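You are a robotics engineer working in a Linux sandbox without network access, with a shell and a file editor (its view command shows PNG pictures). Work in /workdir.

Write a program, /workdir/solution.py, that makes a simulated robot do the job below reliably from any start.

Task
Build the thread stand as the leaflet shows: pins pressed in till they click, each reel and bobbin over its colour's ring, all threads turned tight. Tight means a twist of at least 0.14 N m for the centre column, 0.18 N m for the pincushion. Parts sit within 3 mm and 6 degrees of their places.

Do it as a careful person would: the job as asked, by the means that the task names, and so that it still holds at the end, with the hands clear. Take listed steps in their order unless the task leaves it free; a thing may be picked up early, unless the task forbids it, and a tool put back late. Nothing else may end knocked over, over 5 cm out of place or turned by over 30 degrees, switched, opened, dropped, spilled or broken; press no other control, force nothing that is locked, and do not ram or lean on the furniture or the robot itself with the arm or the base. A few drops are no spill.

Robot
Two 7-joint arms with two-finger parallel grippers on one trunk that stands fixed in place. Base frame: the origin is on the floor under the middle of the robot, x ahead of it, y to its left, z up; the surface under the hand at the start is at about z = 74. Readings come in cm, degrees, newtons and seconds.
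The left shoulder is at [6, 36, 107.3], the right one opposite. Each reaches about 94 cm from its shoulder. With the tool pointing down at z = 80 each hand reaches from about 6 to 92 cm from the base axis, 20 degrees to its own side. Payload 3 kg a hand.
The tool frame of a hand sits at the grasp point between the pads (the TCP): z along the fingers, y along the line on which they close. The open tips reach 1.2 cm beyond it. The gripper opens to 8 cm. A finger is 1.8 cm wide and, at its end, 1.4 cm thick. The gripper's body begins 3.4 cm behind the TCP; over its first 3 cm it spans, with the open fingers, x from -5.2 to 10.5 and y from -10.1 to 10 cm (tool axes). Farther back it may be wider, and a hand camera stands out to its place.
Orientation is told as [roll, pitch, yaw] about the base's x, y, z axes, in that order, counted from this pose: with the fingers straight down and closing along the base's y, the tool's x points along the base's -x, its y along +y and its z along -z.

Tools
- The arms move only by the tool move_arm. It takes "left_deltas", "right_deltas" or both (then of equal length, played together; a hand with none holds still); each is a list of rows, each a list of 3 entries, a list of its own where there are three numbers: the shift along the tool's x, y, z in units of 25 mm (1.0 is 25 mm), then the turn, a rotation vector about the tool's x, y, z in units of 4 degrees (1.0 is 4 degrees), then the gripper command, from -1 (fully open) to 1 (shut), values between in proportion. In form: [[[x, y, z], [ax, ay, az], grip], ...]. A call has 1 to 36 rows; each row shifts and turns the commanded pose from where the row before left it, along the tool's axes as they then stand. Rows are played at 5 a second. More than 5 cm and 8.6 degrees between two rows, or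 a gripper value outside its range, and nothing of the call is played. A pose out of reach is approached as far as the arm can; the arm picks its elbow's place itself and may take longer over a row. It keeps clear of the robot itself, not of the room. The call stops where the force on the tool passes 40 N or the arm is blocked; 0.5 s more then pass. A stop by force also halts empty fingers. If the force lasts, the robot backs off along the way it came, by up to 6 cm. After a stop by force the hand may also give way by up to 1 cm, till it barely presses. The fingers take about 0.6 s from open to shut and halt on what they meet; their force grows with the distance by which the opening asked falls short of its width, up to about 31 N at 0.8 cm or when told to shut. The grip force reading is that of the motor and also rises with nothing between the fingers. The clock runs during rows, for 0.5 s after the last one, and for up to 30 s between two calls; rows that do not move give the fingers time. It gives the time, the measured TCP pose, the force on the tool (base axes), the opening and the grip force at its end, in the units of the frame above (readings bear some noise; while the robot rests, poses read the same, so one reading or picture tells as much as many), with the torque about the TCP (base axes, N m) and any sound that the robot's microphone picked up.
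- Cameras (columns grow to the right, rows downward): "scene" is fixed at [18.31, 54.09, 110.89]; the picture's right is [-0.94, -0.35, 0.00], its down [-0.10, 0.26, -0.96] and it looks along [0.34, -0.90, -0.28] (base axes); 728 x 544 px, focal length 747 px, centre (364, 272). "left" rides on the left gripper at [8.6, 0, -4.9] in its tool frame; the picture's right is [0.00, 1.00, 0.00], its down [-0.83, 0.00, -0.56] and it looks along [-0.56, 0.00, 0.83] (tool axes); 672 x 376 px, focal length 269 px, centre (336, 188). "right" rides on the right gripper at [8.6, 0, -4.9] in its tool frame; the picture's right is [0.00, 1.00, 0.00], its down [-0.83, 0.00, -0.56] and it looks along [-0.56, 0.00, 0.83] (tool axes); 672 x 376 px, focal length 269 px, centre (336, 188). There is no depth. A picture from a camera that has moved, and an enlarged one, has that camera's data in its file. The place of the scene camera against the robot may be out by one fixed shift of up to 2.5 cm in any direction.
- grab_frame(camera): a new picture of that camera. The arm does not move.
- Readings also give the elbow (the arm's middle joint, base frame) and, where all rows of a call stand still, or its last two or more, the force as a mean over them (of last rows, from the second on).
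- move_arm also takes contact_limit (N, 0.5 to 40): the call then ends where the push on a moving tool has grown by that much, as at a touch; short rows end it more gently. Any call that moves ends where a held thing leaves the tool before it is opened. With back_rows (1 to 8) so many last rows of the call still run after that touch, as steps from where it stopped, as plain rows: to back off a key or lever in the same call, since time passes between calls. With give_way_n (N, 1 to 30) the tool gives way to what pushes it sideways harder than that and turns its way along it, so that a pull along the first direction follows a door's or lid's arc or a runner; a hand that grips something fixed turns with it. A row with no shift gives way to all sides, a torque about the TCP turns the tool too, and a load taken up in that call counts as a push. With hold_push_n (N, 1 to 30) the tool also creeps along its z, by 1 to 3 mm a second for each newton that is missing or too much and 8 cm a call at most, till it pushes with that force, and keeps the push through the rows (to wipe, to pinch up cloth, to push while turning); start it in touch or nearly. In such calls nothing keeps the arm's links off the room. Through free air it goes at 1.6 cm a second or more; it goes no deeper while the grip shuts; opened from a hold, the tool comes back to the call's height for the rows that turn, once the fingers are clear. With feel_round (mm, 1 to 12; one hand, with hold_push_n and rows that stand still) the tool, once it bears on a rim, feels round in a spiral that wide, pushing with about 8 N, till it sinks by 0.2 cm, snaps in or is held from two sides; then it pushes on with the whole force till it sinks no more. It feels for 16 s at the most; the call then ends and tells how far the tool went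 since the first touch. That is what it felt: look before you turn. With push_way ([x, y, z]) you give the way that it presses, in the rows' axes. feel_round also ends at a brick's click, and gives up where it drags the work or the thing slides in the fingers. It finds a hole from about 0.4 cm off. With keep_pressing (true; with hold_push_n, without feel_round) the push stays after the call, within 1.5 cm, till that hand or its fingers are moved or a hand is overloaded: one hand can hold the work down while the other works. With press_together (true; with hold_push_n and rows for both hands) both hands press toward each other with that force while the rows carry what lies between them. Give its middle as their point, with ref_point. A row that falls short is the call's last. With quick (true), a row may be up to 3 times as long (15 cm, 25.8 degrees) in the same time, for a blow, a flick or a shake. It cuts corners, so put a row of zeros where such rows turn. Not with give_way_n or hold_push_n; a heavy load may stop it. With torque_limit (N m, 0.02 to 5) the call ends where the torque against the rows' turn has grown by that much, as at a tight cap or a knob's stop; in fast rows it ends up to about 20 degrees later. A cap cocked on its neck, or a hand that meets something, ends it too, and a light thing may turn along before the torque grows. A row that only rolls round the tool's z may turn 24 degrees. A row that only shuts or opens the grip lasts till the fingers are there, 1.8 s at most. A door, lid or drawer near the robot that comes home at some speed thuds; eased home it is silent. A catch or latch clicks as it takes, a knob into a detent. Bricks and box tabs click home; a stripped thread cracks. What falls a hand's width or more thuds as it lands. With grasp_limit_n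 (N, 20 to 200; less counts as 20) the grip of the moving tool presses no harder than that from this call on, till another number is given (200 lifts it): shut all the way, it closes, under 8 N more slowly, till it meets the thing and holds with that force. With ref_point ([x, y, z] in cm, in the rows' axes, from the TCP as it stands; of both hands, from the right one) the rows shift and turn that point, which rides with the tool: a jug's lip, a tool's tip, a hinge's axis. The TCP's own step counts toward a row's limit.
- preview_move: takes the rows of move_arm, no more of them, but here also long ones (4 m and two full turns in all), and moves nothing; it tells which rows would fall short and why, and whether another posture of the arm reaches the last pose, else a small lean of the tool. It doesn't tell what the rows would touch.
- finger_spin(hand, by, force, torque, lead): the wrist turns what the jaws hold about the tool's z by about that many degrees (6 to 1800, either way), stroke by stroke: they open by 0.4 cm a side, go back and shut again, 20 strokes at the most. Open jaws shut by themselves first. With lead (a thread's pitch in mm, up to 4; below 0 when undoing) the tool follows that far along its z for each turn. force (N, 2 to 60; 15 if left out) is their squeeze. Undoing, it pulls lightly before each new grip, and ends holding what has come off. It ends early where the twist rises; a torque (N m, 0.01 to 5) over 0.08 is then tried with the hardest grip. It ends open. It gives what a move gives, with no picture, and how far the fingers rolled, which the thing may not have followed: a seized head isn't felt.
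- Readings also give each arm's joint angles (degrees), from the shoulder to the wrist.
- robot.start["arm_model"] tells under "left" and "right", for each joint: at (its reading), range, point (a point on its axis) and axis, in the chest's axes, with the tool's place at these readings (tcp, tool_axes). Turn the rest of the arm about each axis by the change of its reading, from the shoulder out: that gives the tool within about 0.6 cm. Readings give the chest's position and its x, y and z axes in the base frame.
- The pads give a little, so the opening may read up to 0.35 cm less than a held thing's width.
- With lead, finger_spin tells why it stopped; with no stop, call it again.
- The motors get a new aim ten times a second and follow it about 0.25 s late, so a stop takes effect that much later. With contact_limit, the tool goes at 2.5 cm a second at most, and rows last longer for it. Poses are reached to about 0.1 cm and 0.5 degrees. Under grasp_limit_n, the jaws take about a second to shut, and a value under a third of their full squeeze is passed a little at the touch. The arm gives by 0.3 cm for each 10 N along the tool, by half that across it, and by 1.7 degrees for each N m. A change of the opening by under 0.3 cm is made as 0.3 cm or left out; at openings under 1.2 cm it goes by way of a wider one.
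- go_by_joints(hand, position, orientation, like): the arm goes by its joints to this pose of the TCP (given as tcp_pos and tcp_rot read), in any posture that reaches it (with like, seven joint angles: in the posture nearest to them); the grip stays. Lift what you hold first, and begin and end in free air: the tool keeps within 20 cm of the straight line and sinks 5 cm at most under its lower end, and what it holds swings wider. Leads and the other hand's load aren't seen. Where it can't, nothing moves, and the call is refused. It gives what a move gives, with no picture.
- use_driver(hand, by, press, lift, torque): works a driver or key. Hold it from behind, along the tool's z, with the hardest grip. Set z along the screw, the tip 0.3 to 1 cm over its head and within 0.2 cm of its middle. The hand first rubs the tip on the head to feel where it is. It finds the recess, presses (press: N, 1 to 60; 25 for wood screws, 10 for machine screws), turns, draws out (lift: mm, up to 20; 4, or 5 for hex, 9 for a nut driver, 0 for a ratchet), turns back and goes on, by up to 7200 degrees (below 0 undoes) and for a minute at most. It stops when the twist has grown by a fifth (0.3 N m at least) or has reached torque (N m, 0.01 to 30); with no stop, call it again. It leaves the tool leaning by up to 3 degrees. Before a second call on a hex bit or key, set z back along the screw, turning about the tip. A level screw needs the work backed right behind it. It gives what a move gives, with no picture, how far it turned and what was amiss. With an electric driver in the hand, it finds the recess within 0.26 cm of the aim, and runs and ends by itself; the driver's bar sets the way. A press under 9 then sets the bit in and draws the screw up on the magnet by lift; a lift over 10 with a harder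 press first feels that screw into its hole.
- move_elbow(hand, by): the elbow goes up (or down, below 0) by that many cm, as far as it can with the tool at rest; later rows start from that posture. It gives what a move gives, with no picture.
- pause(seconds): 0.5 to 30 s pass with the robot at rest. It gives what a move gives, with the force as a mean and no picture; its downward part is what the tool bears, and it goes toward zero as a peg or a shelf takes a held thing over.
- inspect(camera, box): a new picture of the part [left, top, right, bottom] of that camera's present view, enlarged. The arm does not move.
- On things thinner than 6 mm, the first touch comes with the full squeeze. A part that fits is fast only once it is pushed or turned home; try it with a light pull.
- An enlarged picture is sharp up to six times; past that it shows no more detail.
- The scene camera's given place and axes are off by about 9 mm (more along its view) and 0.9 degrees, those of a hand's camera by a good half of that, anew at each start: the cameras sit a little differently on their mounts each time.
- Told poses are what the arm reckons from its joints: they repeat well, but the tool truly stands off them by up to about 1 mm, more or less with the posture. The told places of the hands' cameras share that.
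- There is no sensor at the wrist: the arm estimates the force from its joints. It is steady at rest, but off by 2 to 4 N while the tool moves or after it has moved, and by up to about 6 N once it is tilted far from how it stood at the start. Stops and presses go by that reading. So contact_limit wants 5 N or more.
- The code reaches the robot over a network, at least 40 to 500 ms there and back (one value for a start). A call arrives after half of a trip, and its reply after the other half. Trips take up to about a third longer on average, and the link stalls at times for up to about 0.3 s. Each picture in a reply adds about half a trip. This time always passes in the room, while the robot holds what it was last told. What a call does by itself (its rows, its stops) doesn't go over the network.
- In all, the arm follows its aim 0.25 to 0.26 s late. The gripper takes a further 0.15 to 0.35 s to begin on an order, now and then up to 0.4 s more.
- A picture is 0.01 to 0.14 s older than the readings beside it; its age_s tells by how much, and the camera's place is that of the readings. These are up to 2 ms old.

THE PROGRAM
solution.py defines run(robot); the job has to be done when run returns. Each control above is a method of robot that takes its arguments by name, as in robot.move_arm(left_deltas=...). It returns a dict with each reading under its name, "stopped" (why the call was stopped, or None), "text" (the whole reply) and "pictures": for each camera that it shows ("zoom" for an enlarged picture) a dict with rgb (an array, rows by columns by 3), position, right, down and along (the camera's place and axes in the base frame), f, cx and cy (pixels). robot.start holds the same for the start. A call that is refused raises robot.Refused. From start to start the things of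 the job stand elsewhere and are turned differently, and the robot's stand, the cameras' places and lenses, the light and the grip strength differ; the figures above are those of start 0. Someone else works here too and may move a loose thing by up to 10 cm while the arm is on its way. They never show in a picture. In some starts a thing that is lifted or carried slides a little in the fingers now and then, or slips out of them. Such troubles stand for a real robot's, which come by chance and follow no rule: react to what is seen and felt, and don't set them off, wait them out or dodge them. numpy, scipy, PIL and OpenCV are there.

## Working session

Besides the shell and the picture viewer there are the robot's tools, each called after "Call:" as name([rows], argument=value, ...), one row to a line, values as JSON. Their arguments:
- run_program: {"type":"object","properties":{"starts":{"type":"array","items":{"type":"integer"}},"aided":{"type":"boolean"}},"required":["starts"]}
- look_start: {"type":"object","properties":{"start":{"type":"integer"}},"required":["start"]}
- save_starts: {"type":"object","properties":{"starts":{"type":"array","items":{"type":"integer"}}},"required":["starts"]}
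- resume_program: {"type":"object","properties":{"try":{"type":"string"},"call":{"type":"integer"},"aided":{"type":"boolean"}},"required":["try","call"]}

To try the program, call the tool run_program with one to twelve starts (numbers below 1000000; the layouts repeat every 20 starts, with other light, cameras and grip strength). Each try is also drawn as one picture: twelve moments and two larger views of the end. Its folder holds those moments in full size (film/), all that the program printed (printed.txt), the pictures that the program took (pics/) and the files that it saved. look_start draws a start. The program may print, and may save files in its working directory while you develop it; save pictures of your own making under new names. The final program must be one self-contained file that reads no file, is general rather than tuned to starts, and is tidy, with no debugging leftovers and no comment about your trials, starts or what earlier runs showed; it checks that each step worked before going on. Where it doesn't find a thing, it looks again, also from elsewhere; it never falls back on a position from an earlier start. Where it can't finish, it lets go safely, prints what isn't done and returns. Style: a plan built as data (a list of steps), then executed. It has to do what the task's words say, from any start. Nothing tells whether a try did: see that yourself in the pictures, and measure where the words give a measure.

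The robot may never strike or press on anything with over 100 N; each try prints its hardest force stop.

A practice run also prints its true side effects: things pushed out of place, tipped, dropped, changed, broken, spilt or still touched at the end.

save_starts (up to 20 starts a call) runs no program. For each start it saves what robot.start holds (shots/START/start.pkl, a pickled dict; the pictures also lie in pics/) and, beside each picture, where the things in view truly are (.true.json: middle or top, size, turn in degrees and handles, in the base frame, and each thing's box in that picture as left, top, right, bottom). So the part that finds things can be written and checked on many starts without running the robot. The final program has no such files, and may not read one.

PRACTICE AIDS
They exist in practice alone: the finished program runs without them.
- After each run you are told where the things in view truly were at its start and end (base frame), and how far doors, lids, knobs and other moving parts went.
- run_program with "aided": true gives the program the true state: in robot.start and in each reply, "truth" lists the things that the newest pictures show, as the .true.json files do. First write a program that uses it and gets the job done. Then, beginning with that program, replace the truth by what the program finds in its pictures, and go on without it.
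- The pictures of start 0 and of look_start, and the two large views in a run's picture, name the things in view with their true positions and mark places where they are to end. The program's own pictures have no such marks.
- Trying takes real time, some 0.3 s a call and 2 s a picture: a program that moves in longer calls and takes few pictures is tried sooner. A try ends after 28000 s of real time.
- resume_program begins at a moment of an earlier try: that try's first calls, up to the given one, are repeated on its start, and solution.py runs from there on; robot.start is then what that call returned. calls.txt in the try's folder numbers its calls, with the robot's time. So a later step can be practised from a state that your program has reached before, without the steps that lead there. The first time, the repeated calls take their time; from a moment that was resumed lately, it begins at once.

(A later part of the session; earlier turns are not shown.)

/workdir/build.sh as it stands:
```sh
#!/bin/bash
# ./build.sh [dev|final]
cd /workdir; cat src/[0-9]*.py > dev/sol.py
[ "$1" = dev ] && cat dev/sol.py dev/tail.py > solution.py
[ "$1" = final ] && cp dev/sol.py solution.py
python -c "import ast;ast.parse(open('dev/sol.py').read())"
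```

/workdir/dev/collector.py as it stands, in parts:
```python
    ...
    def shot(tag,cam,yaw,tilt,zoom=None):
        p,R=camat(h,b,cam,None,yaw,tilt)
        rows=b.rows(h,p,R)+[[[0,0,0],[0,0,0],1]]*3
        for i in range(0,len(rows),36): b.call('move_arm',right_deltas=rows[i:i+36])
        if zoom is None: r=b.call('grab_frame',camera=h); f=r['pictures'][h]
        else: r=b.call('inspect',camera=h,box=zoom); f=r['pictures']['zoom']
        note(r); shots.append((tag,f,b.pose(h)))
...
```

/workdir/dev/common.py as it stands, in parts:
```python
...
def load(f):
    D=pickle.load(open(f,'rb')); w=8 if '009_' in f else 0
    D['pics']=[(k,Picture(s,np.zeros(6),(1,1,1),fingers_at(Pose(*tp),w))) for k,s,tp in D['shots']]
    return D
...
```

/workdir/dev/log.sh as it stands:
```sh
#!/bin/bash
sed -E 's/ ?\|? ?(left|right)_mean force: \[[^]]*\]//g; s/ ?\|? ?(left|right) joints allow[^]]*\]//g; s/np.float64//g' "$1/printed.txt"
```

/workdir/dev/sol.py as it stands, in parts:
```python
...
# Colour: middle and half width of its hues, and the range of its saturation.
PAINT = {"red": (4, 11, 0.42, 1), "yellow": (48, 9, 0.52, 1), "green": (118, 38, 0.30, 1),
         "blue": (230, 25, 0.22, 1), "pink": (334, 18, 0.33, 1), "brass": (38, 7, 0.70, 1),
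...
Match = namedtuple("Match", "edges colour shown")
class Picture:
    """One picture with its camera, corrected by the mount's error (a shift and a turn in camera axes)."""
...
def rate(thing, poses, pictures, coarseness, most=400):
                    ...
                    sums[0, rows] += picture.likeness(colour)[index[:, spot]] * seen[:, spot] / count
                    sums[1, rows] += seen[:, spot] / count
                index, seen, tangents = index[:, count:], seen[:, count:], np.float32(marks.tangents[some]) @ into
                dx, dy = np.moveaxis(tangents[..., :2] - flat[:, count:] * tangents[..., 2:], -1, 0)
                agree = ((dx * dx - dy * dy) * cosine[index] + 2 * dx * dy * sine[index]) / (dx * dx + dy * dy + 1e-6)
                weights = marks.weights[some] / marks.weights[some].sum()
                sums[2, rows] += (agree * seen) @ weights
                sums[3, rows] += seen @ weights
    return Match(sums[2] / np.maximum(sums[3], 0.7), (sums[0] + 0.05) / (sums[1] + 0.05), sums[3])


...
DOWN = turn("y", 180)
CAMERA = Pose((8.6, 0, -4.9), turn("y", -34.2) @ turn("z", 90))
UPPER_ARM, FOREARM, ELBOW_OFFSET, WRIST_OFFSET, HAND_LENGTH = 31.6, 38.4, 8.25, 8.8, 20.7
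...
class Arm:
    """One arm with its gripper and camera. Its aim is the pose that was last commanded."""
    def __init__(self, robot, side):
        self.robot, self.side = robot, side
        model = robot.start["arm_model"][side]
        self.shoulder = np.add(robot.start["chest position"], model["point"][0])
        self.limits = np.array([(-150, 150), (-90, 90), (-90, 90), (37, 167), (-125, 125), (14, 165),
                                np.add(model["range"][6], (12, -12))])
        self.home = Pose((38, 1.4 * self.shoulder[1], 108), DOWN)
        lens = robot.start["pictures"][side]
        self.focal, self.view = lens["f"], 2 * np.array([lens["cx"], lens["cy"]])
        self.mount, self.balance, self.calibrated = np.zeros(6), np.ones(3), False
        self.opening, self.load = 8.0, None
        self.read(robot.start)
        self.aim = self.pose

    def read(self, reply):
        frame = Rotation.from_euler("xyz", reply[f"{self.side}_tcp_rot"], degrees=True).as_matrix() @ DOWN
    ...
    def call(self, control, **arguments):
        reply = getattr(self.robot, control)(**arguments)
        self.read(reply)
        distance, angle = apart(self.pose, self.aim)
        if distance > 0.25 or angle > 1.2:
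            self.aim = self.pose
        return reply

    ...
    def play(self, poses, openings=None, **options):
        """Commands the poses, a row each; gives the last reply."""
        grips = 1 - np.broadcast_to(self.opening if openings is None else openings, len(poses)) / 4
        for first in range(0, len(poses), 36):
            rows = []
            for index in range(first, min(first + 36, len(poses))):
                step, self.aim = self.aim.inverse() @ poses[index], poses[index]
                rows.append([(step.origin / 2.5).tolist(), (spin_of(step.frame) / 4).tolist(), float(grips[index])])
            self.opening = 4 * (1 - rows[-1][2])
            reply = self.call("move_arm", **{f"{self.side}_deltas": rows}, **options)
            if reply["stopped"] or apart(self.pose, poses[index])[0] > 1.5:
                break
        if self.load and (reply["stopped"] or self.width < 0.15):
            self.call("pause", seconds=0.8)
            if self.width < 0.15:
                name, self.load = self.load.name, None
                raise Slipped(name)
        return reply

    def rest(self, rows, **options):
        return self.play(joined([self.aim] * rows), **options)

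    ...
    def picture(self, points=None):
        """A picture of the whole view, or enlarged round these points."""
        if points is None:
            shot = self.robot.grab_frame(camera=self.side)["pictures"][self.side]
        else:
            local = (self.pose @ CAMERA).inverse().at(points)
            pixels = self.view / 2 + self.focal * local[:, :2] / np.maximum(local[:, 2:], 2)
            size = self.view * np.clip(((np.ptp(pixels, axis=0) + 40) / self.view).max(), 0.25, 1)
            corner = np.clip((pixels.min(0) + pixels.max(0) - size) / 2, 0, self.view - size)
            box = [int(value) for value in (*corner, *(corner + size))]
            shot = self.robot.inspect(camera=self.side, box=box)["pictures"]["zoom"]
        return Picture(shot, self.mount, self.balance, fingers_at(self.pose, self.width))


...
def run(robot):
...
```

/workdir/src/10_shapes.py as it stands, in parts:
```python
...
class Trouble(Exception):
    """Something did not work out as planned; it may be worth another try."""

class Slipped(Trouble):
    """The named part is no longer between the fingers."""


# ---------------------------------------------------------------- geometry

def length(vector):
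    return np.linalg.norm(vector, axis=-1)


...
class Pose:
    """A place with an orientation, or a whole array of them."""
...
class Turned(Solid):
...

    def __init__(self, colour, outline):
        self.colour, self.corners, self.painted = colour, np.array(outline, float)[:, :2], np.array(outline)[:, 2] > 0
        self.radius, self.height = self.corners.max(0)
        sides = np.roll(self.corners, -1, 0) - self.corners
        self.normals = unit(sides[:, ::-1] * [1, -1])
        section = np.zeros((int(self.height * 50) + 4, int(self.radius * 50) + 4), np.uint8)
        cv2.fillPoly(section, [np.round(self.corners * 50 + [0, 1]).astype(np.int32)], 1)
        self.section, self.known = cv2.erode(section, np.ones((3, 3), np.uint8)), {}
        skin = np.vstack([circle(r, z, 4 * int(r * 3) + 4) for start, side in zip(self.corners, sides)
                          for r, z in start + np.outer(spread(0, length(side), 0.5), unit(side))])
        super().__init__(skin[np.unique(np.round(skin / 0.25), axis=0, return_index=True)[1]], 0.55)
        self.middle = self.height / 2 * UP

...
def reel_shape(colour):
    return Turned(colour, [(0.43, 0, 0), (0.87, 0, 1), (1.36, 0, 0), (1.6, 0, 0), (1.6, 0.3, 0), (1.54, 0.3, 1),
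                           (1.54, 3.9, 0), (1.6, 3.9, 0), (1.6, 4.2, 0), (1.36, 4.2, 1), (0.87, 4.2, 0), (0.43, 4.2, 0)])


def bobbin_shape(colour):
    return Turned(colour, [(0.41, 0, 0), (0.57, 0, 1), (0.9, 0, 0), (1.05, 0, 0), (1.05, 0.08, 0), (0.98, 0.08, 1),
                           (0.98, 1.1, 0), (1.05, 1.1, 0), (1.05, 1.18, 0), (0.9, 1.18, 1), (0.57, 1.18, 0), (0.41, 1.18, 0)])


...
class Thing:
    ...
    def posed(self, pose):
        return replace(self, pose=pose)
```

```bash
cd /workdir && ls runs && dev/log.sh runs/014_start21 | cut -c1-230 | head -150
```

```text
002_start1
003_start0
004_start0
005_start1
006_start1
007_start1
008_start1
009_start20
009_start21
009_start22
009_start23
009_start24
009_start25
009_start26
009_start27
009_start28
009_start29
010_start30
011_start31
011_start32
011_start33
011_start34
011_start35
011_start36
011_start37
011_start38
011_start39
012_start30
013_start30
014_start21
    1 t1 r move_a3  [39.75 -38.08 107.44] [0.0 0.1 0.0] F[0 -0 0] w7.99 J[-3 -38 -1 154 -0 65 -3]
    2 t2 l move_a3  [53.77 -0.32 109.13] [0.0 0.0 0.1] F[0 0 1] w7.99 J[31 8 7 105 -1 67 38]
    3 t8 l move_a26  [37.99 50.38 107.99] [0.0 0.0 0.1] F[0 -1 -1] w7.99 J[0 -39 -22 151 -15 66 -11]
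    4 t11 r move_a8  [40.98 -35.94 106.96] [-0.1 -0.1 0.0] F[0 1 -0] w0.00 J[-1 -36 1 153 1 63 -1]
    5 picture survey/run
    6 t15 r move_a18  [40.95 -3.97 107.04] [-0.1 -0.1 0.0] F[1 -0 -2] w0.00 J[13 -14 28 132 8 60 37]
    7 picture survey/run
   seek base True [66.33 -25.32 74.00] ax[0.00 0.00 1.00] [0.93 0.95 2.00] 
   seek rack True [64.72 -3.44 74.00] ax[0.00 0.00 1.00] [0.63 1.00 2.00] 
   seek leaflet True [79.56 -26.49 74.00] ax[0.00 0.00 1.00] [0.53 0.94 0.94] 
    8 t24 r move_a15  [56.74 1.63 92.43] [0.2 29.8 0.1] F[1 2 2] w0.00 J[14 42 24 81 1 84 36]
    9 picture look_at/closer_looks
   10 t28 r move_a15  [56.65 -21.41 92.40] [0.2 29.7 0.1] F[1 1 0] w0.00 J[-3 25 18 106 0 79 16]
   11 picture look_at/closer_looks
   12 t32 r move_a15  [56.52 -44.44 92.42] [0.2 29.7 0.1] F[1 1 0] w0.00 J[-17 22 10 109 -7 79 -4]
   13 picture look_at/closer_looks
   14 t36 r move_a12  [68.68 -44.47 95.42] [-0.2 14.9 -0.1] F[-0 -1 -1] w0.00 J[-15 30 10 91 -7 74 -3]
   15 picture look_at/closer_looks
   16 t40 r move_a15  [68.78 -21.49 95.50] [-0.2 15.0 -0.1] F[1 -0 -0] w0.00 J[-2 33 17 88 -6 75 17]
   17 picture look_at/closer_looks
   18 t44 r move_a15  [68.95 1.53 95.45] [-0.2 15.0 -0.2] F[0 -0 -0] w0.00 J[19 54 19 53 -7 88 33]
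   19 picture look_at/closer_looks
   20 t48 r move_a17  [64.83 -22.01 86.55] [0.2 -5.1 -64.9] F[1 1 -1] w0.00 J[13 26 1 116 -9 37 86]
   21 picture look_at/calibrate_camera
   22 t52 r move_a17  [64.57 -25.67 93.71] [0.2 14.9 9.8] F[0 0 -1] w0.00 J[-4 26 16 102 -7 68 5]
   23 picture look_at/calibrate_camera
   24 t57 r move_a17  [66.09 -28.95 86.61] [-0.3 -5.2 85.1] F[1 -2 0] w0.00 J[-23 29 30 116 -15 38 -70]
   25 picture look_at/calibrate_camera
   calibrate_camera right [-0.34 -0.20 -0.18 -0.06 -0.14 -0.26] [1.03 1.00 0.95] base [66.07 -25.78 74.01] 30.5 (8s)
   refit leaflet True [79.22 -26.76 74.00] ax[0.00 0.00 1.00] [0.63 0.94 2.83] 
   refit rack True [64.47 -3.92 74.00] ax[0.00 0.00 1.00] [0.73 0.99 6.25] 
   seek button dish True [65.50 -44.37 74.00] ax[0.00 0.00 1.00] [0.81 0.97 6.13] (4s)
   seek pincushion True [68.57 -53.61 74.00] ax[0.00 0.00 1.00] [0.74 0.94 5.16] 
   seek centre column True [44.89 -51.52 75.58] ax[0.55 0.84 -0.00] [0.66 0.99 3.75] (8s)
   seek green reel True [69.17 0.94 74.00] ax[0.00 0.00 1.00] [0.80 0.85 4.08] 
   seek blue reel True [47.14 -5.92 74.00] ax[0.00 0.00 1.00] [0.85 0.90 4.05] 
   seek yellow reel True [54.76 1.43 74.00] ax[0.00 0.00 1.00] [0.83 0.95 5.23] 
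   seek red reel True [82.88 1.83 74.00] ax[0.00 0.00 1.00] [0.76 0.83 2.19] 
   seek green bobbin True [84.34 -5.59 74.91] ax[-0.06 -0.98 0.19] [0.76 1.00 0.60] (21s)
   seek blue bobbin True [59.73 -10.82 74.00] ax[0.00 0.00 1.00] [0.82 0.78 8.32] 
   seek yellow bobbin True [50.85 -11.45 74.00] ax[0.00 0.00 1.00] [0.75 0.78 5.67] 
   seek red bobbin True [56.00 -44.82 74.00] ax[0.00 0.00 1.00] [0.85 0.99 6.31] 
   seek thimble True [59.36 -54.32 74.00] ax[0.00 0.00 1.00] [0.88 0.95 4.90] 
   26 t92 r move_a22  [38.05 -50.36 108.05] [0.2 -0.2 0.0] F[0 1 -2] w0.00 J[-43 -38 17 151 12 66 -34]
   27 t100 l move_a36  [65.14 -20.30 85.68] [0.0 -14.9 -80.8] F[-0 1 -0] w7.99 J[41 60 2 60 10 49 -45]
   28 picture look_at/calibrate_camera
   29 t104 l move_a12  [60.41 -20.08 91.87] [0.2 -5.0 -45.9] F[1 -2 0] w7.99 J[52 50 -10 66 8 59 -4]
   30 picture look_at/calibrate_camera
   31 t107 l move_a12  [60.51 -24.81 85.67] [-0.1 -14.9 -10.7] F[-1 -0 1] w7.99 J[61 62 -19 60 9 49 37]
   32 picture look_at/calibrate_camera
   calibrate_camera left [0.40 0.10 -0.10 -0.61 -0.14 -0.09] [0.98 1.00 1.06] base [66.08 -25.88 74.02] 30.5 (8s)
=== centre column call 32 wall 114
   next_move centre column right cost 3.6 yaw 57 tilt 45 roll 0 RELAY [51.60 -36.59 74.00] ax[0.00 0.00 1.00] (4s)
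   33 t133 l move_a36  [38.09 50.39 107.96] [0.2 -0.1 0.0] F[0 -1 -1] w7.99 J[16 -44 -35 150 -25 70 -2]
   34 t134 l move_a2  [38.09 50.38 107.96] [0.2 0.0 0.0] F[0 -1 -1] w7.99 J[16 -44 -35 150 -25 70 -2]
   35 t138 r move_a18  [48.16 -46.68 80.18] [0.2 45.0 56.5] F[0 2 1] w4.45 J[-32 30 31 129 -56 70 -16]
   36 picture pick/new
   refit centre column True [44.88 -51.52 75.58] ax[0.55 0.84 -0.00] [0.81 0.97 0.91] 
   37 t140 r move_a3  [48.16 -46.68 80.18] [0.2 45.0 56.5] F[0 2 1] w4.45 J[-32 30 31 129 -56 70 -16]
   38 t143 r move_a9 {'contact_limit': 10} [48.18 -46.64 76.18] [0.3 45.0 56.9] F[3 -0 0] w4.45 J[-30 36 28 127 -59 69 -13]
   39 t145 r move_a3  [48.18 -46.64 76.18] [0.3 45.0 56.9] F[3 -0 0] w2.29 J[-30 36 28 127 -59 69 -13]
   pick centre column held [3.74 0.00 4.59] ax[-0.71 -0.00 -0.70] (13s)
   40 t152 r move_a31  [51.65 -37.26 81.14] [0.0 -45.3 90.4] F[0 0 -1] w2.29 J[-87 59 64 137 -20 37 -100]
   41 picture line_up/engage
   measure_load [3.73 0.01 4.62] ax[-0.70 -0.00 -0.71] [0.58 1.00 0.47] 
   42 t155 r move_a4  [51.68 -37.18 80.49] [0.2 -44.8 90.2] F[-0 -1 -1] w2.27 J[-86 59 63 137 -20 36 -99]
   43 t156 r move_a3  [51.68 -37.18 80.49] [0.2 -44.9 90.2] F[-0 -1 -1] w2.29 J[-86 59 63 137 -20 36 -99]
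   44 t157 r move_a3  [51.62 -37.22 80.48] [0.2 -44.9 90.2] F[-0 -1 -1] w2.27 J[-86 59 63 137 -20 36 -99]
   45 t159 r move_a6 {'contact_limit': 7} [51.59 -37.22 79.93] [0.2 -45.0 90.2] F[-1 -1 4] w2.27 J[-86 60 62 137 -20 36 -100]
   lower above 0.03 lead 0.00 gap -0.10 
   46 t161 r move_a3  [51.59 -37.23 79.93] [0.2 -44.9 90.2] F[-0 -1 0] w4.37 J[-86 59 62 137 -20 36 -100]
   next_move centre column right cost 1.6 yaw 0 tilt 0 roll 0 direct 
   47 t168 r move_a31  [51.68 -36.64 86.72] [-0.1 -0.1 0.3] F[1 -0 -1] w4.37 J[-54 11 51 145 -18 29 12]
   48 picture pick/new
   refit centre column True [51.58 -36.61 74.00] ax[0.00 0.00 1.00] [0.71 1.00 1.00] 
   49 t170 r move_a3  [51.68 -36.64 86.71] [-0.1 -0.1 -0.2] F[1 -1 -1] w4.37 J[-54 11 50 145 -18 29 12]
   50 t173 r move_a9 {'contact_limit': 10} [51.59 -36.66 82.68] [-0.1 -0.1 -0.2] F[1 -1 -1] w4.37 J[-46 18 41 144 -30 24 21]
   51 t175 r move_a3  [51.63 -36.69 82.67] [-0.1 -0.1 -0.2] F[0 -0 -1] w3.06 J[-46 18 41 144 -30 25 21]
   pick centre column held [0.07 0.00 8.67] ax[-0.00 -0.00 -1.00] (6s)
   52 t179 r move_a16  [66.21 -25.95 87.58] [-0.2 -0.2 0.2] F[1 -1 -1] w3.06 J[-30 34 42 113 -32 45 30]
   53 picture line_up/engage
   measure_load [0.09 0.06 8.67] ax[-0.00 -0.00 -1.00] [0.76 1.00 0.86] 
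   track_stand True [66.04 -25.76 74.02] 30.4 [0.63 0.45] [0.82 1.00] [0.00 0.00] 
   54 t182 r move_a4  [66.24 -25.88 86.85] [-0.2 -0.2 0.2] F[0 -1 -0] w3.06 J[-29 34 41 112 -32 45 30]
   55 t183 r move_a3  [66.15 -25.85 86.83] [-0.2 -0.2 0.2] F[0 -1 -0] w3.06 J[-29 34 41 113 -32 45 30]
   56 t186 r move_a12 {'contact_limit': 7} [66.11 -25.84 85.40] [-0.1 -0.3 0.2] F[-1 -1 0] w3.08 J[-28 36 40 113 -33 43 31] | stopped in row 10 (right hand): the force on the tool changed by as much as was asked; the commanded pos
   57 t187 r pause {'seconds': 0.8} [66.12 -25.84 85.40] [-0.1 -0.2 0.2] F[-2 -0 0] w3.08 J[-28 36 40 113 -33 43 31]
   lower above 0.51 lead 1.40 gap 0.00 
   58 t241 r finger {'by': 720, 'force': 20, 'torque': 0.25, 'lead': 1.25} [66.06 -25.85 85.06] [-0.1 -0.3 -0.7] F[-0 1 1] w4.81 J[8 28 2 115 -2 37 12] | fingers rolled: 720.0 | strokes: 6
   59 t304 r finger {'by': 720, 'force': 20, 'torque': 0.25, 'lead': 1.25} [66.09 -25.86 84.86] [-0.8 0.1 -11.3] F[1 1 -0] w4.81 J[10 29 -1 114 -0 38 22] | fingers rolled: 693.0 | strokes: 7 | stopped: the twist at the wrist rose 
   60 t305 r move_a3  [66.08 -25.86 84.86] [-0.8 0.1 -11.3] F[0 1 -0] w4.41 J[10 29 -1 114 -0 38 22]
   61 t307 r move_a6  [66.08 -25.83 88.32] [-0.8 0.1 -11.3] F[0 -1 -1] w4.41 J[11 25 -1 114 -0 42 21]
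   62 picture is_seated/attempt
   track_stand True [66.09 -25.78 74.02] 30.5 [0.68 0.48] [0.73 1.00] [0.00 0.00] 
seated? Match(edges=(0.7584900134976154), colour=(0.9848558789207822), shown=(0.9999999999999996)) [-0.    0.   -0.02]
=== pin for the green ring call 62 wall 220
   next_move pin for the green ring right cost 1.8 yaw 50 tilt 0 roll 0 direct 
   63 t312 r move_a17  [64.50 -11.40 85.19] [-0.2 0.1 49.7] F[-0 0 0] w1.82 J[12 32 12 108 -10 41 -21]
   64 picture pick/new
   refit pin for the green ring True [64.51 -11.33 74.50] ax[0.00 0.00 1.00] [0.66 1.00 1.00] 
   65 t314 r move_a3  [64.52 -11.33 85.16] [-0.2 0.2 49.7] F[-0 -0 -0] w1.82 J[12 32 12 108 -10 41 -20]
   66 t317 r move_a9 {'contact_limit': 10} [64.52 -11.31 81.22] [-0.2 0.1 49.7] F[0 0 0] w1.82 J[13 37 11 107 -11 37 -20]
   67 t319 r move_a3  [64.50 -11.30 81.10] [-0.2 0.1 49.7] F[0 0 0] w0.47 J[13 37 11 107 -11 37 -20]
   pick pin for the green ring held [0.00 0.00 6.60] ax[0.00 -0.00 -1.00] (5s)
   68 t323 r move_a15  [73.26 -25.64 83.96] [-0.4 0.1 39.8] F[1 -0 -1] w0.47 J[2 40 7 96 -7 44 -27]
   69 picture line_up/engage
   measure_load [0.03 0.03 6.60] ax[-0.01 -0.00 -1.00] [0.65 1.00 0.80] 
   track_stand True [66.08 -25.83 74.02] 30.8 [0.44 0.31] [0.26 0.32] [0.00 0.00] [0.00 0.00] 
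   70 t325 r move_a4  [73.25 -25.78 83.28] [-0.2 -0.3 39.8] F[0 1 -0] w0.47 J[2 40 8 96 -7 43 -27]
   71 t327 r move_a10 {'contact_limit': 7} [73.24 -25.77 82.30] [-0.2 -0.3 39.8] F[0 1 -0] w0.47 J[2 42 7 96 -7 42 -27] | stopped in row 7 (right hand): the force on the tool changed by as much as was asked; the commanded pose now
   72 t329 r pause {'seconds': 0.8} [73.25 -25.77 82.31] [-0.1 -0.3 39.8] F[-0 1 -1] w0.47 J[2 42 7 96 -7 43 -27]
   lower above 0.59 lead 1.10 gap 0.00 
   73 t331 r move_a8 {'hold_push_n': 20} [73.42 -25.68 81.68] [-0.2 -0.4 39.8] F[-4 1 19] w0.47 J[2 42 7 95 -7 42 -27] | heard: snap
   74 t333 r move_a3  [73.46 -25.70 81.61] [-0.1 -0.3 39.8] F[0 1 0] w1.76 J[2 43 7 95 -7 42 -27]
   75 t335 r move_a6  [73.27 -25.81 84.03] [-0.1 -0.3 39.8] F[1 -0 -2] w1.76 J[2 40 8 96 -7 44 -27]
   76 picture is_seated/attempt
   track_stand True [66.07 -25.81 74.02] 30.7 [0.49 0.35] [0.28 0.27] [0.00 0.00] [0.00 0.00] 
seated? Match(edges=(0.7742661450137484), colour=(1.0), shown=(0.9494949494949496)) [ 0.01 -0.    0.07]
=== pin for the blue ring call 76 wall 238
   next_move pin for the blue ring right cost 1.8 yaw 100 tilt -0 roll 0 direct 
   77 t340 r move_a16  [64.50 -6.35 85.20] [-0.5 0.0 99.6] F[0 -0 0] w1.76 J[8 37 21 103 -18 44 -61]
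   78 picture pick/new
   refit pin for the blue ring True [64.46 -6.31 74.50] ax[0.00 0.00 1.00] [0.69 1.00 1.00] 
   79 t342 r move_a3  [64.50 -6.26 85.22] [-0.5 0.0 99.6] F[0 0 0] w1.76 J[8 37 21 103 -18 44 -61]
   80 t345 r move_a9 {'contact_limit': 10} [64.47 -6.22 81.25] [-0.5 0.0 99.7] F[0 -0 1] w1.76 J[9 41 20 102 -20 40 -60]
   81 t346 r move_a3  [64.46 -6.23 81.25] [-0.4 0.0 99.7] F[-0 -0 1] w0.47 J[9 41 20 102 -20 40 -60]
   pick pin for the blue ring held [0.08 0.00 6.75] ax[-0.00 -0.01 -1.00] (5s)
   82 t350 r move_a14  [69.47 -19.39 84.18] [-0.5 0.0 100.3] F[0 0 0] w0.47 J[-3 38 20 103 -18 42 -75]
   83 picture line_up/engage
   measure_load [0.09 -0.02 6.75] ax[0.01 -0.01 -1.00] [0.69 1.00 0.80] 
   track_stand True [66.11 -25.80 74.02] 30.9 [0.26 0.18] [0.39 0.33] [0.00 0.00] [0.00 0.00] [0.00 0.00] 
   84 t352 r move_a4  [69.49 -19.39 83.48] [-0.5 0.0 100.3] F[-0 0 1] w0.47 J[-3 38 19 102 -18 42 -74]
   85 t355 r move_a11 {'contact_limit': 7} [69.47 -19.37 82.32] [-0.7 0.1 100.2] F[0 1 1] w0.47 J[-3 40 19 102 -19 40 -74] | stopped in row 10 (right hand): the force on the tool changed by as much as was asked; the commanded pose
   86 t356 r pause {'seconds': 0.8} [69.47 -19.36 82.32] [-0.7 0.2 100.2] F[-0 0 1] w0.47 J[-3 40 19 102 -19 40 -74]
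   lower above 0.45 lead 1.10 gap 0.00 (3s)
   87 t359 r move_a8 {'hold_push_n': 20} [69.59 -19.35 81.83] [-0.7 0.3 100.2] F[-5 -2 20] w0.49 J[-2 40 18 102 -19 40 -74] | heard: snap
   88 t361 r move_a3  [69.52 -19.37 81.83] [-0.7 0.2 100.2] F[1 0 0] w1.76 J[-3 40 19 102 -19 40 -74]
   89 t363 r move_a6  [69.53 -19.31 84.21] [-0.7 0.2 100.2] F[0 1 -1] w1.76 J[-3 38 20 103 -18 42 -74]
   90 picture is_seated/attempt
   track_stand True [66.10 -25.79 74.02] 30.9 [0.30 0.21] [0.33 0.28] [0.00 0.00] [0.00 0.00] [0.00 0.00] 
seated? Match(edges=(0.6981424280006356), colour=(1.0), shown=(0.9494949494949496)) [ 0.   -0.    0.08]
=== pin for the yellow ring call 90 wall 258
   next_move pin for the yellow ring right cost 1.8 yaw 130 tilt -0 roll 0 direct 
   91 t368 r move_a15  [64.45 -1.47 85.24] [0.0 -0.2 129.8] F[-1 0 0] w1.76 J[8 42 27 96 -24 48 -85]
   92 picture pick/new
   refit pin for the yellow ring True [64.42 -1.33 74.50] ax[0.00 0.00 1.00] [0.83 1.00 1.00] 
   93 t370 r move_a3  [64.43 -1.42 85.26] [0.0 -0.2 129.8] F[-1 -0 0] w1.76 J[8 42 27 96 -24 48 -85]
   94 t373 r move_a9 {'contact_limit': 10} [64.44 -1.42 81.27] [0.0 -0.2 129.8] F[-0 1 0] w1.76 J[9 46 25 95 -25 45 -84]
   95 t374 r move_a3  [64.44 -1.42 81.28] [0.0 -0.2 129.8] F[-0 1 0] w0.47 J[9 46 25 95 -25 45 -84]
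   pick pin for the yellow ring held [-0.06 0.00 6.78] ax[-0.00 -0.00 -1.00] (5s)
```

View /workdir/start0/pics/000_scene.png

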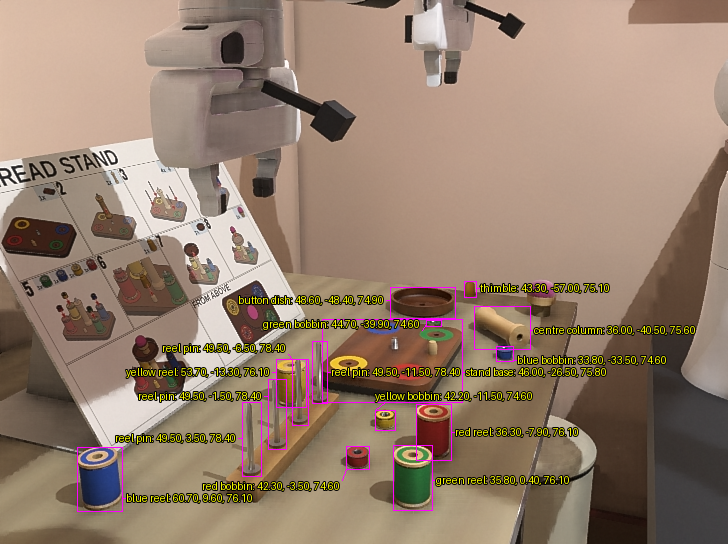

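```bash
cd /workdir && dev/log.sh runs/014_start21 | cut -c1-170 | sed -n '185,420p' | grep -v "move_a3 \|pause" | head -170; tail -12 runs/014_start21/printed.txt | cut -c1-250
```

```text
   lower above 0.52 lead 1.10 gap 0.00 (4s)
  119 t428 r move_a8 {'hold_push_n': 20} [62.87 -32.01 81.86] [0.0 -0.3 20.1] F[-2 1 19] w0.47 J[1 27 2 123 -2 30 -15] | heard: snap
  121 t433 r move_a6  [62.69 -32.04 84.41] [0.3 0.1 20.1] F[1 -1 -0] w1.76 J[1 24 3 123 -2 33 -15]
  122 picture is_seated/attempt
   track_stand True [66.08 -25.76 74.02] 30.5 [0.71 0.51] [0.34 0.29] [0.00 0.00] [0.14 0.11] [0.00 0.00] [0.58 0.62] [0.00 0.00] 
seated? Match(edges=(0.766404843433423), colour=(1.0), shown=(0.9494949494949496)) [ 0.   -0.01  0.12]
=== green reel call 122 wall 311
   next_move green reel right cost 2.5 yaw 140 tilt -0 roll 0 direct 
  123 t442 r move_a32  [69.10 0.98 81.66] [0.1 0.1 140.1] F[1 -1 0] w4.37 J[13 54 24 79 -24 52 -98]
  124 picture pick/new
   refit green reel True [69.17 0.93 74.00] ax[0.00 0.00 1.00] [0.86 0.84 1.00] 
  126 t446 r move_a9 {'contact_limit': 10} [69.18 0.96 77.75] [0.1 0.1 140.1] F[-0 1 1] w4.37 J[14 58 22 77 -25 50 -97]
   pick green reel held [0.00 0.00 3.76] ax[0.00 0.00 -1.00] (7s)
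  128 t453 r move_a20  [73.26 -25.67 87.74] [0.2 0.2 140.8] F[0 1 -0] w3.04 J[-12 39 24 96 -20 50 -120]
  129 picture line_up/engage
   measure_load [-0.04 -0.09 3.77] ax[0.00 0.01 -1.00] [0.83 1.00 0.94] 
   track_stand True [66.06 -25.75 74.02] 30.5 [0.75 0.55] [0.36 0.35] [0.74 1.00] [0.00 0.00] [0.80 0.77] [0.72 0.88] [0.31 0.30] [0.00 0.00] 
  130 t457 r move_a4  [73.22 -25.78 87.04] [0.2 0.2 140.8] F[0 2 0] w3.04 J[-12 39 24 96 -20 49 -120]
  131 t465 r move_a36 {'contact_limit': 7} [73.16 -25.77 80.25] [0.2 0.2 140.8] F[0 0 1] w3.04 J[-10 46 22 95 -23 44 -118]
   lower above 0.02 lead 6.30 gap 0.10 (6s)
  133 t468 r move_a6  [73.20 -25.77 83.69] [0.2 0.2 140.8] F[-0 1 -2] w4.45 J[-11 43 23 96 -22 46 -119]
  134 picture is_seated/attempt
   track_stand True [66.05 -25.77 74.02] 30.5 [0.30 0.22] [0.21 0.22] [0.75 1.00] [0.32 0.32] [0.17 0.21] [0.00 0.00] [0.00 0.00] [0.00 0.00] 
seated? Match(edges=(0.8395036477233389), colour=(1.0000000283831643), shown=(0.8999999999999996)) [-0.05  0.04  0.01]
=== blue reel call 134 wall 337
   next_move blue reel right cost 2.5 yaw 20 tilt 0 roll 0 direct 
  135 t477 r move_a31  [47.05 -6.01 81.67] [-0.3 0.1 20.1] F[0 1 -0] w4.45 J[24 21 11 135 -10 25 24]
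  136 picture pick/new
   refit blue reel True [47.15 -5.90 74.00] ax[0.00 0.00 1.00] [0.84 0.84 1.00] 
  138 t482 r move_a9 {'contact_limit': 10} [47.05 -5.99 77.66] [-0.3 0.1 20.1] F[0 0 0] w4.45 J[26 27 9 134 -13 20 26]
   pick blue reel held [-0.13 0.00 3.66] ax[0.00 -0.01 -1.00] (7s)
  140 t488 r move_a20  [69.41 -19.57 87.55] [-0.5 0.0 20.7] F[0 1 -2] w3.04 J[7 32 8 103 -7 45 -2]
  141 picture line_up/engage
   measure_load [-0.39 0.10 3.80] ax[0.01 -0.00 -1.00] [0.88 1.00 0.93] 
   track_stand True [66.04 -25.73 74.02] 30.2 [0.27 0.19] [0.24 0.22] [0.00 0.00] [0.78 0.77] [0.17 0.30] [0.00 0.00] [0.00 0.00] [0.00 0.00] 
  146 t497 r move_a35 {'contact_limit': 7} [69.35 -19.76 86.46] [-0.4 0.9 20.8] F[0 1 1] w3.04 J[7 34 8 102 -7 45 -2] | stopped in row 6 (right hand): the force on the to
   lower above 6.19 lead 6.30 gap 0.10 (3s)
  148 t500 r move_a5  [69.26 -19.79 87.89] [-0.4 0.9 20.8] F[0 2 -0] w3.04 J[7 32 8 103 -6 46 -2]
  149 picture line_up/engage
   measure_load [-0.42 0.08 3.79] ax[0.01 -0.00 -1.00] [0.90 1.00 0.91] 
   track_stand True [66.04 -25.74 74.02] 30.4 [0.26 0.19] [0.22 0.22] [0.00 0.00] [0.76 0.78] [0.20 0.30] [0.00 0.00] [0.00 0.00] [0.00 0.00] 
  150 t503 r move_a4  [69.18 -19.69 87.06] [0.0 0.6 20.8] F[-0 0 0] w3.04 J[7 33 8 103 -6 45 -2]
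  153 t508 r move_a36 {'contact_limit': 7} [69.32 -19.68 86.46] [0.0 0.6 20.7] F[-0 -0 -0] w3.04 J[7 34 8 103 -6 45 -2] | stopped in row 7 (right hand): the force on the 
   lower above 6.19 lead 6.30 gap 0.10 (3s)
  155 t526 r move_a4 {'hold_push_n': 8, 'feel_round': 4} [69.30 -19.70 86.43] [-0.1 0.2 20.8] F[-1 1 6] w3.04 J[7 33 8 103 -6 44 -2] | the right tool went since the first
  156 t528 r move_a5  [69.24 -19.79 87.48] [0.3 0.6 20.9] F[-0 1 -0] w3.04 J[7 32 8 103 -6 46 -3]
  157 picture line_up/engage
   measure_load [-0.41 0.07 3.78] ax[0.01 -0.00 -1.00] [0.89 1.00 0.92] 
   track_stand True [66.04 -25.75 74.02] 30.2 [0.23 0.16] [0.25 0.24] [0.00 0.00] [0.75 0.74] [0.20 0.27] [0.00 0.00] [0.00 0.00] [0.00 0.00] 
  159 t533 r move_a36 {'contact_limit': 7} [69.35 -19.66 86.44] [-0.1 1.0 20.9] F[-1 0 1] w3.04 J[7 34 8 102 -6 45 -2] | stopped in row 7 (right hand): the force on the t
   lower above 6.18 lead 6.30 gap 0.10 (4s)
  161 t552 r move_a4 {'hold_push_n': 8, 'feel_round': 4} [69.35 -19.61 86.45] [-0.5 0.7 21.0] F[-2 0 6] w3.04 J[8 34 8 103 -7 45 -2] | the right tool went since the first
  162 t553 r move_a5  [69.24 -19.60 87.45] [-0.5 0.7 21.0] F[-1 0 -1] w3.04 J[8 32 8 103 -7 46 -2]
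  163 picture line_up/engage
   measure_load [-0.39 0.07 3.78] ax[0.01 -0.00 -1.00] [0.88 1.00 0.91] 
   track_stand True [66.04 -25.75 74.02] 30.2 [0.24 0.17] [0.23 0.22] [0.00 0.00] [0.79 0.74] [0.20 0.27] [0.00 0.00] [0.00 0.00] [0.00 0.00] 
  165 t558 r move_a36 {'contact_limit': 7} [69.38 -19.69 86.45] [-0.2 1.1 21.0] F[0 -0 0] w3.04 J[8 34 8 102 -6 45 -2] | stopped in row 7 (right hand): the force on the t
   lower above 6.19 lead 6.30 gap 0.10 (3s)
  167 t577 r move_a4 {'hold_push_n': 8, 'feel_round': 4} [69.44 -19.70 86.44] [0.2 0.6 21.1] F[-0 1 10] w3.04 J[7 34 8 102 -6 45 -3] | the right tool went since the first
  168 t579 r move_a5  [69.30 -19.72 87.49] [-0.2 1.0 21.0] F[0 0 -1] w3.04 J[7 33 8 102 -6 46 -3]
blue reel: the blue reel doesn't go in
  169 t581 r move_a8  [69.30 -19.72 87.77] [0.1 0.8 20.2] F[-0 0 0] w3.04 J[7 32 8 103 -6 46 -2]
  170 picture line_up/engage
   measure_load [-0.40 0.09 3.78] ax[0.01 -0.00 -1.00] [0.88 1.00 0.93] 
   track_stand True [66.04 -25.76 74.02] 30.3 [0.26 0.19] [0.22 0.24] [0.00 0.00] [0.76 0.79] [0.18 0.30] [0.00 0.00] [0.00 0.00] [0.00 0.00] 
  171 t584 r move_a4  [69.27 -19.72 87.10] [0.1 0.8 20.2] F[-0 0 1] w3.04 J[7 33 8 103 -6 46 -2]
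  172 t586 r move_a36 {'contact_limit': 7} [69.36 -19.69 86.45] [0.0 0.5 20.2] F[-1 0 1] w3.04 J[8 34 8 103 -6 45 -2] | stopped in row 7 (right hand): the force on the to
   lower above 6.20 lead 6.30 gap 0.10 (3s)
  174 t589 r move_a5  [69.31 -19.73 87.91] [0.0 0.6 20.2] F[-1 -0 -1] w3.04 J[7 32 8 103 -6 46 -2]
  175 picture line_up/engage
   measure_load [-0.37 0.09 3.77] ax[0.01 -0.00 -1.00] [0.90 1.00 0.93] 
   track_stand True [66.05 -25.75 74.02] 30.3 [0.28 0.20] [0.28 0.27] [0.00 0.00] [0.76 0.79] [0.19 0.30] [0.00 0.00] [0.00 0.00] [0.00 0.00] 
  176 t592 r move_a4  [69.25 -19.74 87.03] [0.0 1.2 20.2] F[-0 0 -0] w3.04 J[8 33 8 102 -6 46 -2]
  180 t598 r move_a36 {'contact_limit': 7} [69.34 -19.70 86.47] [0.0 1.3 20.2] F[-0 1 -0] w3.04 J[8 34 8 102 -6 46 -2] | stopped in row 6 (right hand): the force on the t
   lower above 6.22 lead 6.30 gap 0.10 (3s)
  182 t616 r move_a4 {'hold_push_n': 8, 'feel_round': 4} [69.54 -19.75 86.44] [0.1 0.9 20.3] F[-0 2 6] w3.04 J[8 34 8 102 -6 45 -2] | the right tool went since the first 
  183 t618 r move_a5  [69.41 -19.79 87.50] [0.1 0.9 20.3] F[0 0 -2] w3.04 J[7 33 8 102 -6 46 -2]
  184 picture line_up/engage
   measure_load [-0.38 0.10 3.78] ax[0.02 -0.00 -1.00] [0.89 1.00 0.93] 
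   track_stand True [66.04 -25.73 74.02] 30.1 [0.25 0.18] [0.23 0.23] [0.00 0.00] [0.77 0.77] [0.17 0.30] [0.00 0.00] [0.00 0.00] [0.00 0.00] 
  187 t630 r move_a36 {'contact_limit': 7} [69.34 -19.68 80.37] [-0.2 0.8 20.3] F[5 1 3] w3.04 J[8 40 6 102 -7 39 -1]
   lower above 0.12 lead 6.30 gap 0.10 (9s)
  189 t634 r move_a6  [69.24 -19.70 83.75] [0.1 1.1 19.8] F[-1 0 -0] w4.45 J[8 36 7 102 -6 43 -2]
  190 picture is_seated/attempt
   track_stand True [66.05 -25.77 74.02] 30.4 [0.18 0.13] [0.23 0.24] [0.00 0.00] [0.20 0.21] [0.02 0.02] [0.00 0.00] [0.00 0.00] [0.00 0.00] 
seated? Match(edges=(0.7987637726138108), colour=(0.8275862300190432), shown=(0.9209876543209874)) [-0.07 -0.06 -0.06]
=== yellow reel call 190 wall 514
   next_move yellow reel right cost 2.5 yaw 140 tilt -0 roll 0 direct 
  191 t642 r move_a26  [54.76 1.45 81.70] [0.3 -0.3 139.7] F[0 0 -0] w4.45 J[8 38 30 111 -29 39 -84]
  192 picture pick/new
   refit yellow reel True [54.81 1.46 74.00] ax[0.00 0.00 1.00] [0.88 0.94 1.00] 
  194 t646 r move_a9 {'contact_limit': 10} [54.82 1.40 77.68] [0.3 -0.3 139.7] F[0 0 1] w4.45 J[10 43 27 109 -32 36 -82]
   pick yellow reel held [-0.03 0.00 3.67] ax[-0.01 0.01 -1.00] (6s)
  196 t653 r move_a19  [58.77 -25.84 87.57] [0.6 -0.6 139.8] F[-1 2 -0] w3.11 J[-24 20 34 129 -18 37 -116]
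  197 picture line_up/engage
   measure_load [-0.04 -0.08 3.69] ax[-0.00 0.01 -1.00] [0.86 0.92 0.96] 
   track_stand True [66.08 -25.82 74.02] 30.0 [0.20 0.14] [0.26 0.23] [0.00 0.00] [0.00 0.00] [0.00 0.00] [0.00 0.00] [0.70 0.79] [0.00 0.00] 
  198 t656 r move_a4  [58.72 -25.91 86.87] [0.4 -0.2 139.3] F[0 1 1] w3.11 J[-23 20 33 129 -19 36 -115]
  200 t665 r move_a36 {'contact_limit': 7} [58.85 -25.89 80.15] [0.4 -0.2 139.3] F[0 1 2] w3.11 J[-18 30 27 127 -28 29 -109]
   lower above -0.00 lead 6.30 gap 0.10 (6s)
  202 t669 r move_a6  [58.84 -25.90 83.60] [0.4 -0.2 139.3] F[-1 -0 -1] w4.41 J[-21 25 30 128 -24 32 -112]
  203 picture is_seated/attempt
   track_stand True [66.09 -25.83 74.02] 30.4 [0.12 0.09] [0.24 0.23] [0.00 0.00] [0.00 0.00] [0.00 0.00] [0.00 0.00] [0.20 0.18] [0.00 0.00] 
seated? Match(edges=(0.8861176444927268), colour=(0.8723174454200836), shown=(0.9087499999999996)) [-0.08  0.04 -0.01]
=== red reel call 203 wall 538
   next_move red reel right cost 5.5 yaw 170 tilt 32 roll 0 direct 
  204 t676 r move_a26  [82.80 1.82 81.63] [0.0 32.2 170.1] F[0 0 -0] w4.41 J[21 71 14 51 -51 40 -113]
  205 picture pick/new
   refit red reel True [82.85 1.80 74.00] ax[0.00 0.00 1.00] [0.86 1.00 1.00] 
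   refit green bobbin False [84.34 -5.59 74.91] ax[-0.06 -0.98 0.19] [0.15 0.05 1.00] 
   seek green bobbin False None 
  206 t685 r move_a27  [77.27 -8.81 96.11] [-0.1 5.2 20.9] F[0 1 0] w4.41 J[17 53 7 52 -6 80 2]
  207 picture look_at/find
  208 t688 r move_a10  [78.86 -10.81 92.08] [0.0 0.2 41.0] F[-0 1 -0] w4.41 J[11 52 13 62 -11 67 -17]
  209 picture look_at/find
   seek green bobbin False None 
  210 t695 r move_a15  [77.48 -3.76 92.10] [-0.3 0.2 -19.0] F[-1 -0 1] w4.41 J[22 56 4 54 -3 70 45]
  211 picture look_at/find
   seek green bobbin False None (4s)
  212 t703 r move_a15  [56.37 1.00 92.26] [-0.3 30.3 0.0] F[1 -1 0] w4.41 J[20 40 15 82 7 85 32]
  213 picture look_at/closer_looks
  214 t708 r move_a15  [56.48 -21.92 92.31] [-0.3 30.3 0.0] F[-1 1 1] w4.41 J[6 24 8 106 4 79 13]
  215 picture look_at/closer_looks
  216 t712 r move_a15  [56.66 -45.00 92.43] [-0.3 30.3 0.0] F[0 0 1] w4.41 J[-7 22 -1 108 -4 79 -7]
  217 picture look_at/closer_looks
  218 t715 r move_a12  [68.81 -44.86 95.40] [-0.3 15.2 0.0] F[-1 0 -0] w4.41 J[-7 30 -0 90 -2 74 -7]
  219 picture look_at/closer_looks
  220 t719 r move_a15  [68.64 -21.87 95.27] [-0.4 15.2 0.0] F[1 -0 -0] w4.41 J[7 32 6 88 -0 75 13]
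  221 picture look_at/closer_looks
  222 t723 r move_a15  [68.53 1.14 95.21] [-0.4 15.2 0.0] F[1 -2 -0] w4.41 J[24 52 10 56 -0 86 30]
  223 picture look_at/closer_looks
   seek green bobbin True [50.05 -34.58 75.18] ax[0.00 0.00 -1.00] [0.81 0.60 2.00] (20s)
red reel: not in the expected place: green bobbin
   next_move red reel right cost 5.5 yaw 170 tilt 32 roll 0 direct 
  224 t750 r move_a29  [82.77 1.83 81.60] [0.4 32.0 170.4] F[0 2 -1] w4.41 J[21 71 15 51 -51 41 -113]
  225 picture pick/new
   refit red reel True [82.84 1.80 74.00] ax[0.00 0.00 1.00] [0.87 1.00 1.00] 
  227 t755 r move_a9 {'contact_limit': 10} [82.72 1.87 77.66] [0.4 32.0 170.4] F[0 1 -0] w4.41 J[22 77 14 45 -51 40 -113]
   pick red reel held [-1.84 0.00 3.17] ax[0.53 0.01 -0.85] (10s)
  229 t768 r move_a36  [70.51 -29.63 88.60] [-0.3 0.1 2.6] F[-1 2 -2] w3.08 J[2 30 4 105 -3 45 5]
  230 t772 r move_a20  [62.58 -32.24 87.70] [0.3 31.5 -79.0] F[-2 0 0] w3.08 J[-4 24 0 116 38 55 49]
  231 picture line_up/engage
   measure_load [-1.75 -0.01 3.17] ax[0.54 0.01 -0.84] [0.89 1.00 0.95] 
   track_stand True [66.06 -25.77 74.02] 30.6 [0.24 0.17] [0.47 0.42] [0.87 1.00] [0.00 0.00] [0.00 0.00] [0.31 0.23] [0.00 0.00] [0.00 0.00] 
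  232 t775 r move_a4  [62.58 -32.26 86.92] [0.5 32.3 -78.9] F[-2 0 0] w3.08 J[-6 25 3 116 38 54 48]
  233 t783 r move_a36 {'contact_limit': 7} [62.64 -32.30 80.17] [0.4 32.3 -78.9] F[-2 1 4] w3.08 J[-7 34 4 114 41 49 44]
   lower above 0.09 lead 6.30 gap 0.10 (6s)
  235 t787 r move_a6  [62.65 -32.32 83.51] [0.4 32.3 -78.9] F[1 -1 -1] w4.37 J[-6 29 3 116 40 51 46]
  236 picture is_seated/attempt
   track_stand True [66.06 -25.75 74.02] 30.5 [0.11 0.08] [0.20 0.22] [0.85 1.00] [0.00 0.00] [0.00 0.00] [0.26 0.32] [0.00 0.00] [0.00 0.00] 
seated? Match(edges=(0.9131243892399404), colour=(1.0000000281153985), shown=(0.9157894736842104)) [ 0.08 -0.08 -0.02]
=== green bobbin call 236 wall 628
   next_move green bobbin right cost 3.5 yaw 30 tilt 22 roll 0 direct 
  237 t795 r move_a28  [50.09 -34.71 79.55] [-0.2 22.5 30.1] F[0 0 1] w3.28 J[-0 22 5 133 -16 46 -13]
  238 picture pick/new
   refit green bobbin True [49.94 -34.57 75.18] ax[0.00 -0.00 -1.00] [0.86 0.93 1.00] 
  239 t798 r move_a9  [50.01 -34.66 79.54] [-0.2 22.5 20.7] F[1 -0 -1] w3.28 J[-1 23 4 132 -12 47 -8]
  240 t801 r move_a9 {'contact_limit': 10} [49.95 -34.68 75.51] [-0.3 22.5 20.8] F[1 1 1] w3.28 J[-0 29 4 131 -13 43 -7]
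   pick green bobbin held [-0.15 0.00 0.29] ax[-0.38 0.00 0.92] (7s)
green bobbin: there is no place to put the green bobbin down
green bobbin: there is no place to put the green bobbin down
green bobbin: there is no place to put the green bobbin down
green bobbin: there is no place to put the green bobbin down
green bobbin: there is no place to put the green bobbin down
green bobbin: there is no place to put the green bobbin down
green bobbin: there is no place to put the green bobbin down
green bobbin: there is no place to put the green bobbin down
green bobbin: there is no place to put the green bobbin down
green bobbin: there is no place to put the green bobbin down
Traceback (most recent call last):
  File "solution.py", line 1542, in run
    job.carry_out(step)
    ~~~~~~~~~~~~~^^^^^^
  File "solution.py", line 1618, in _c
    return _co(self, step)
  File "solution.py", line 1531, in carry_out
    raise Trouble(f"the {step.part} could not be fitted")
<run_path>.Trouble: the green bobbin could not be fitted

=== END calls 241 wall 652
```

```bash
cd /workdir && cp -r src old/src_$(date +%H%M) && python - <<'EOF'
import re
def sub(path, old, new, count=1):
    s=open(path).read()
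    assert s.count(old)>=1, (path, old)
    assert count!=1 or s.count(old)==1, (path, old, s.count(old))
    open(path,'w').write(s.replace(old,new))
# shapes
sub('src/10_shapes.py','''    def __init__(self, colour, outline):
        self.colour, self.corners, self.painted = colour, np.array(outline, float)[:, :2], np.array(outline)[:, 2] > 0
''','''    def __init__(self, colour, outline, reversible=False):
        self.colour, self.reversible = colour, reversible
        self.corners, self.painted = np.array(outline, float)[:, :2], np.array(outline)[:, 2] > 0
''')
sub('src/10_shapes.py','(0.87, 4.2, 0), (0.43, 4.2, 0)])','(0.87, 4.2, 0), (0.43, 4.2, 0)],\n                  reversible=True)')
sub('src/10_shapes.py','(0.57, 1.18, 0), (0.41, 1.18, 0)])','(0.57, 1.18, 0), (0.41, 1.18, 0)],\n                  reversible=True)')
sub('src/10_shapes.py','''

class Slipped(Trouble):
    """The named part is no longer between the fingers."""
''','''

class Slipped(Trouble):
    """A part is no longer between the fingers; it is given as it was last held."""

    def __init__(self, part):
        super().__init__(f"the {part.name} slipped out of the fingers")
        self.part = part
''')
# vision
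sub('src/20_vision.py','"green": (118, 38, 0.30, 1)','"green": (118, 42, 0.24, 1)')
sub('src/20_vision.py','''    return Match(sums[2] / np.maximum(sums[3], 0.7), (sums[0] + 0.05) / (sums[1] + 0.05), sums[3])''',
'''    enough = 0.7 * len(pictures) ** 0.4
    return Match(sums[2] / np.maximum(sums[3], enough), (sums[0] + 0.05) / (sums[1] + 0.05), sums[3])''')
# arm
sub('src/30_arm.py','CAMERA = Pose((8.6, 0, -4.9),','CAMERA = Pose((8.6, 0, -4.93),')
sub('src/30_arm.py','''        self.aim = self.pose

    def read''','''        self.aim, self.lens_offset = self.pose, (self.pose @ CAMERA).origin - lens["position"]

    def read''')
sub('src/30_arm.py','''        return Picture(shot, self.mount,''','''        shot = dict(shot, position=shot["position"] + self.lens_offset)
        return Picture(shot, self.mount,''')
sub('src/30_arm.py','''        reply = getattr(self.robot, control)(**arguments)
''','''        try:
            reply = getattr(self.robot, control)(**arguments)
        except self.robot.Refused as refusal:
            self.aim = self.pose
            raise Trouble(f"the {self.side} arm refuses: {refusal}") from refusal
''')
sub('src/30_arm.py','''                name, self.load = self.load.name, None
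                raise Slipped(name)
''','''                raise Slipped(self.unload())
''')
sub('src/30_arm.py','''    def rest(self, rows''','''    def held(self):
        """The load at its pose in the room."""
        return self.load.posed(self.pose @ self.load.pose)

    def unload(self):
        part, self.load = self.held(), None
        return part

    def rest(self, rows''')
EOF
python - <<'EOF'
import pickle,numpy as np,sys
sys.path.insert(0,'/workdir/dev')
import subprocess; subprocess.run('/workdir/build.sh')
from sol import *
for s in range(0,6):
    st=pickle.load(open(f'/workdir/shots/{s}/start.pkl','rb'))
    class R: start=st
    print(s,[np.round(Arm(R,side).lens_offset,3) for side in ('left','right')], type(st['pictures']['left']['position']))
EOF
```

```text
0 [array([-0.029,  0.03 , -0.005]), array([ 0.01 , -0.105,  0.   ])] <class 'numpy.ndarray'>
1 [array([ 0.053, -0.04 , -0.02 ]), array([-0.081,  0.055,  0.005])] <class 'numpy.ndarray'>
2 [array([0.02, 0.01, 0.  ]), array([-0.08, -0.04, -0.04])] <class 'numpy.ndarray'>
3 [array([ 0.04,  0.04, -0.  ]), array([-0.08 , -0.035, -0.03 ])] <class 'numpy.ndarray'>
4 [array([-0.03 , -0.015, -0.01 ]), array([ 0.101, -0.045, -0.015])] <class 'numpy.ndarray'>
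5 [array([ 0.  , -0.03,  0.  ]), array([ 0.04,  0.13, -0.03])] <class 'numpy.ndarray'>
```

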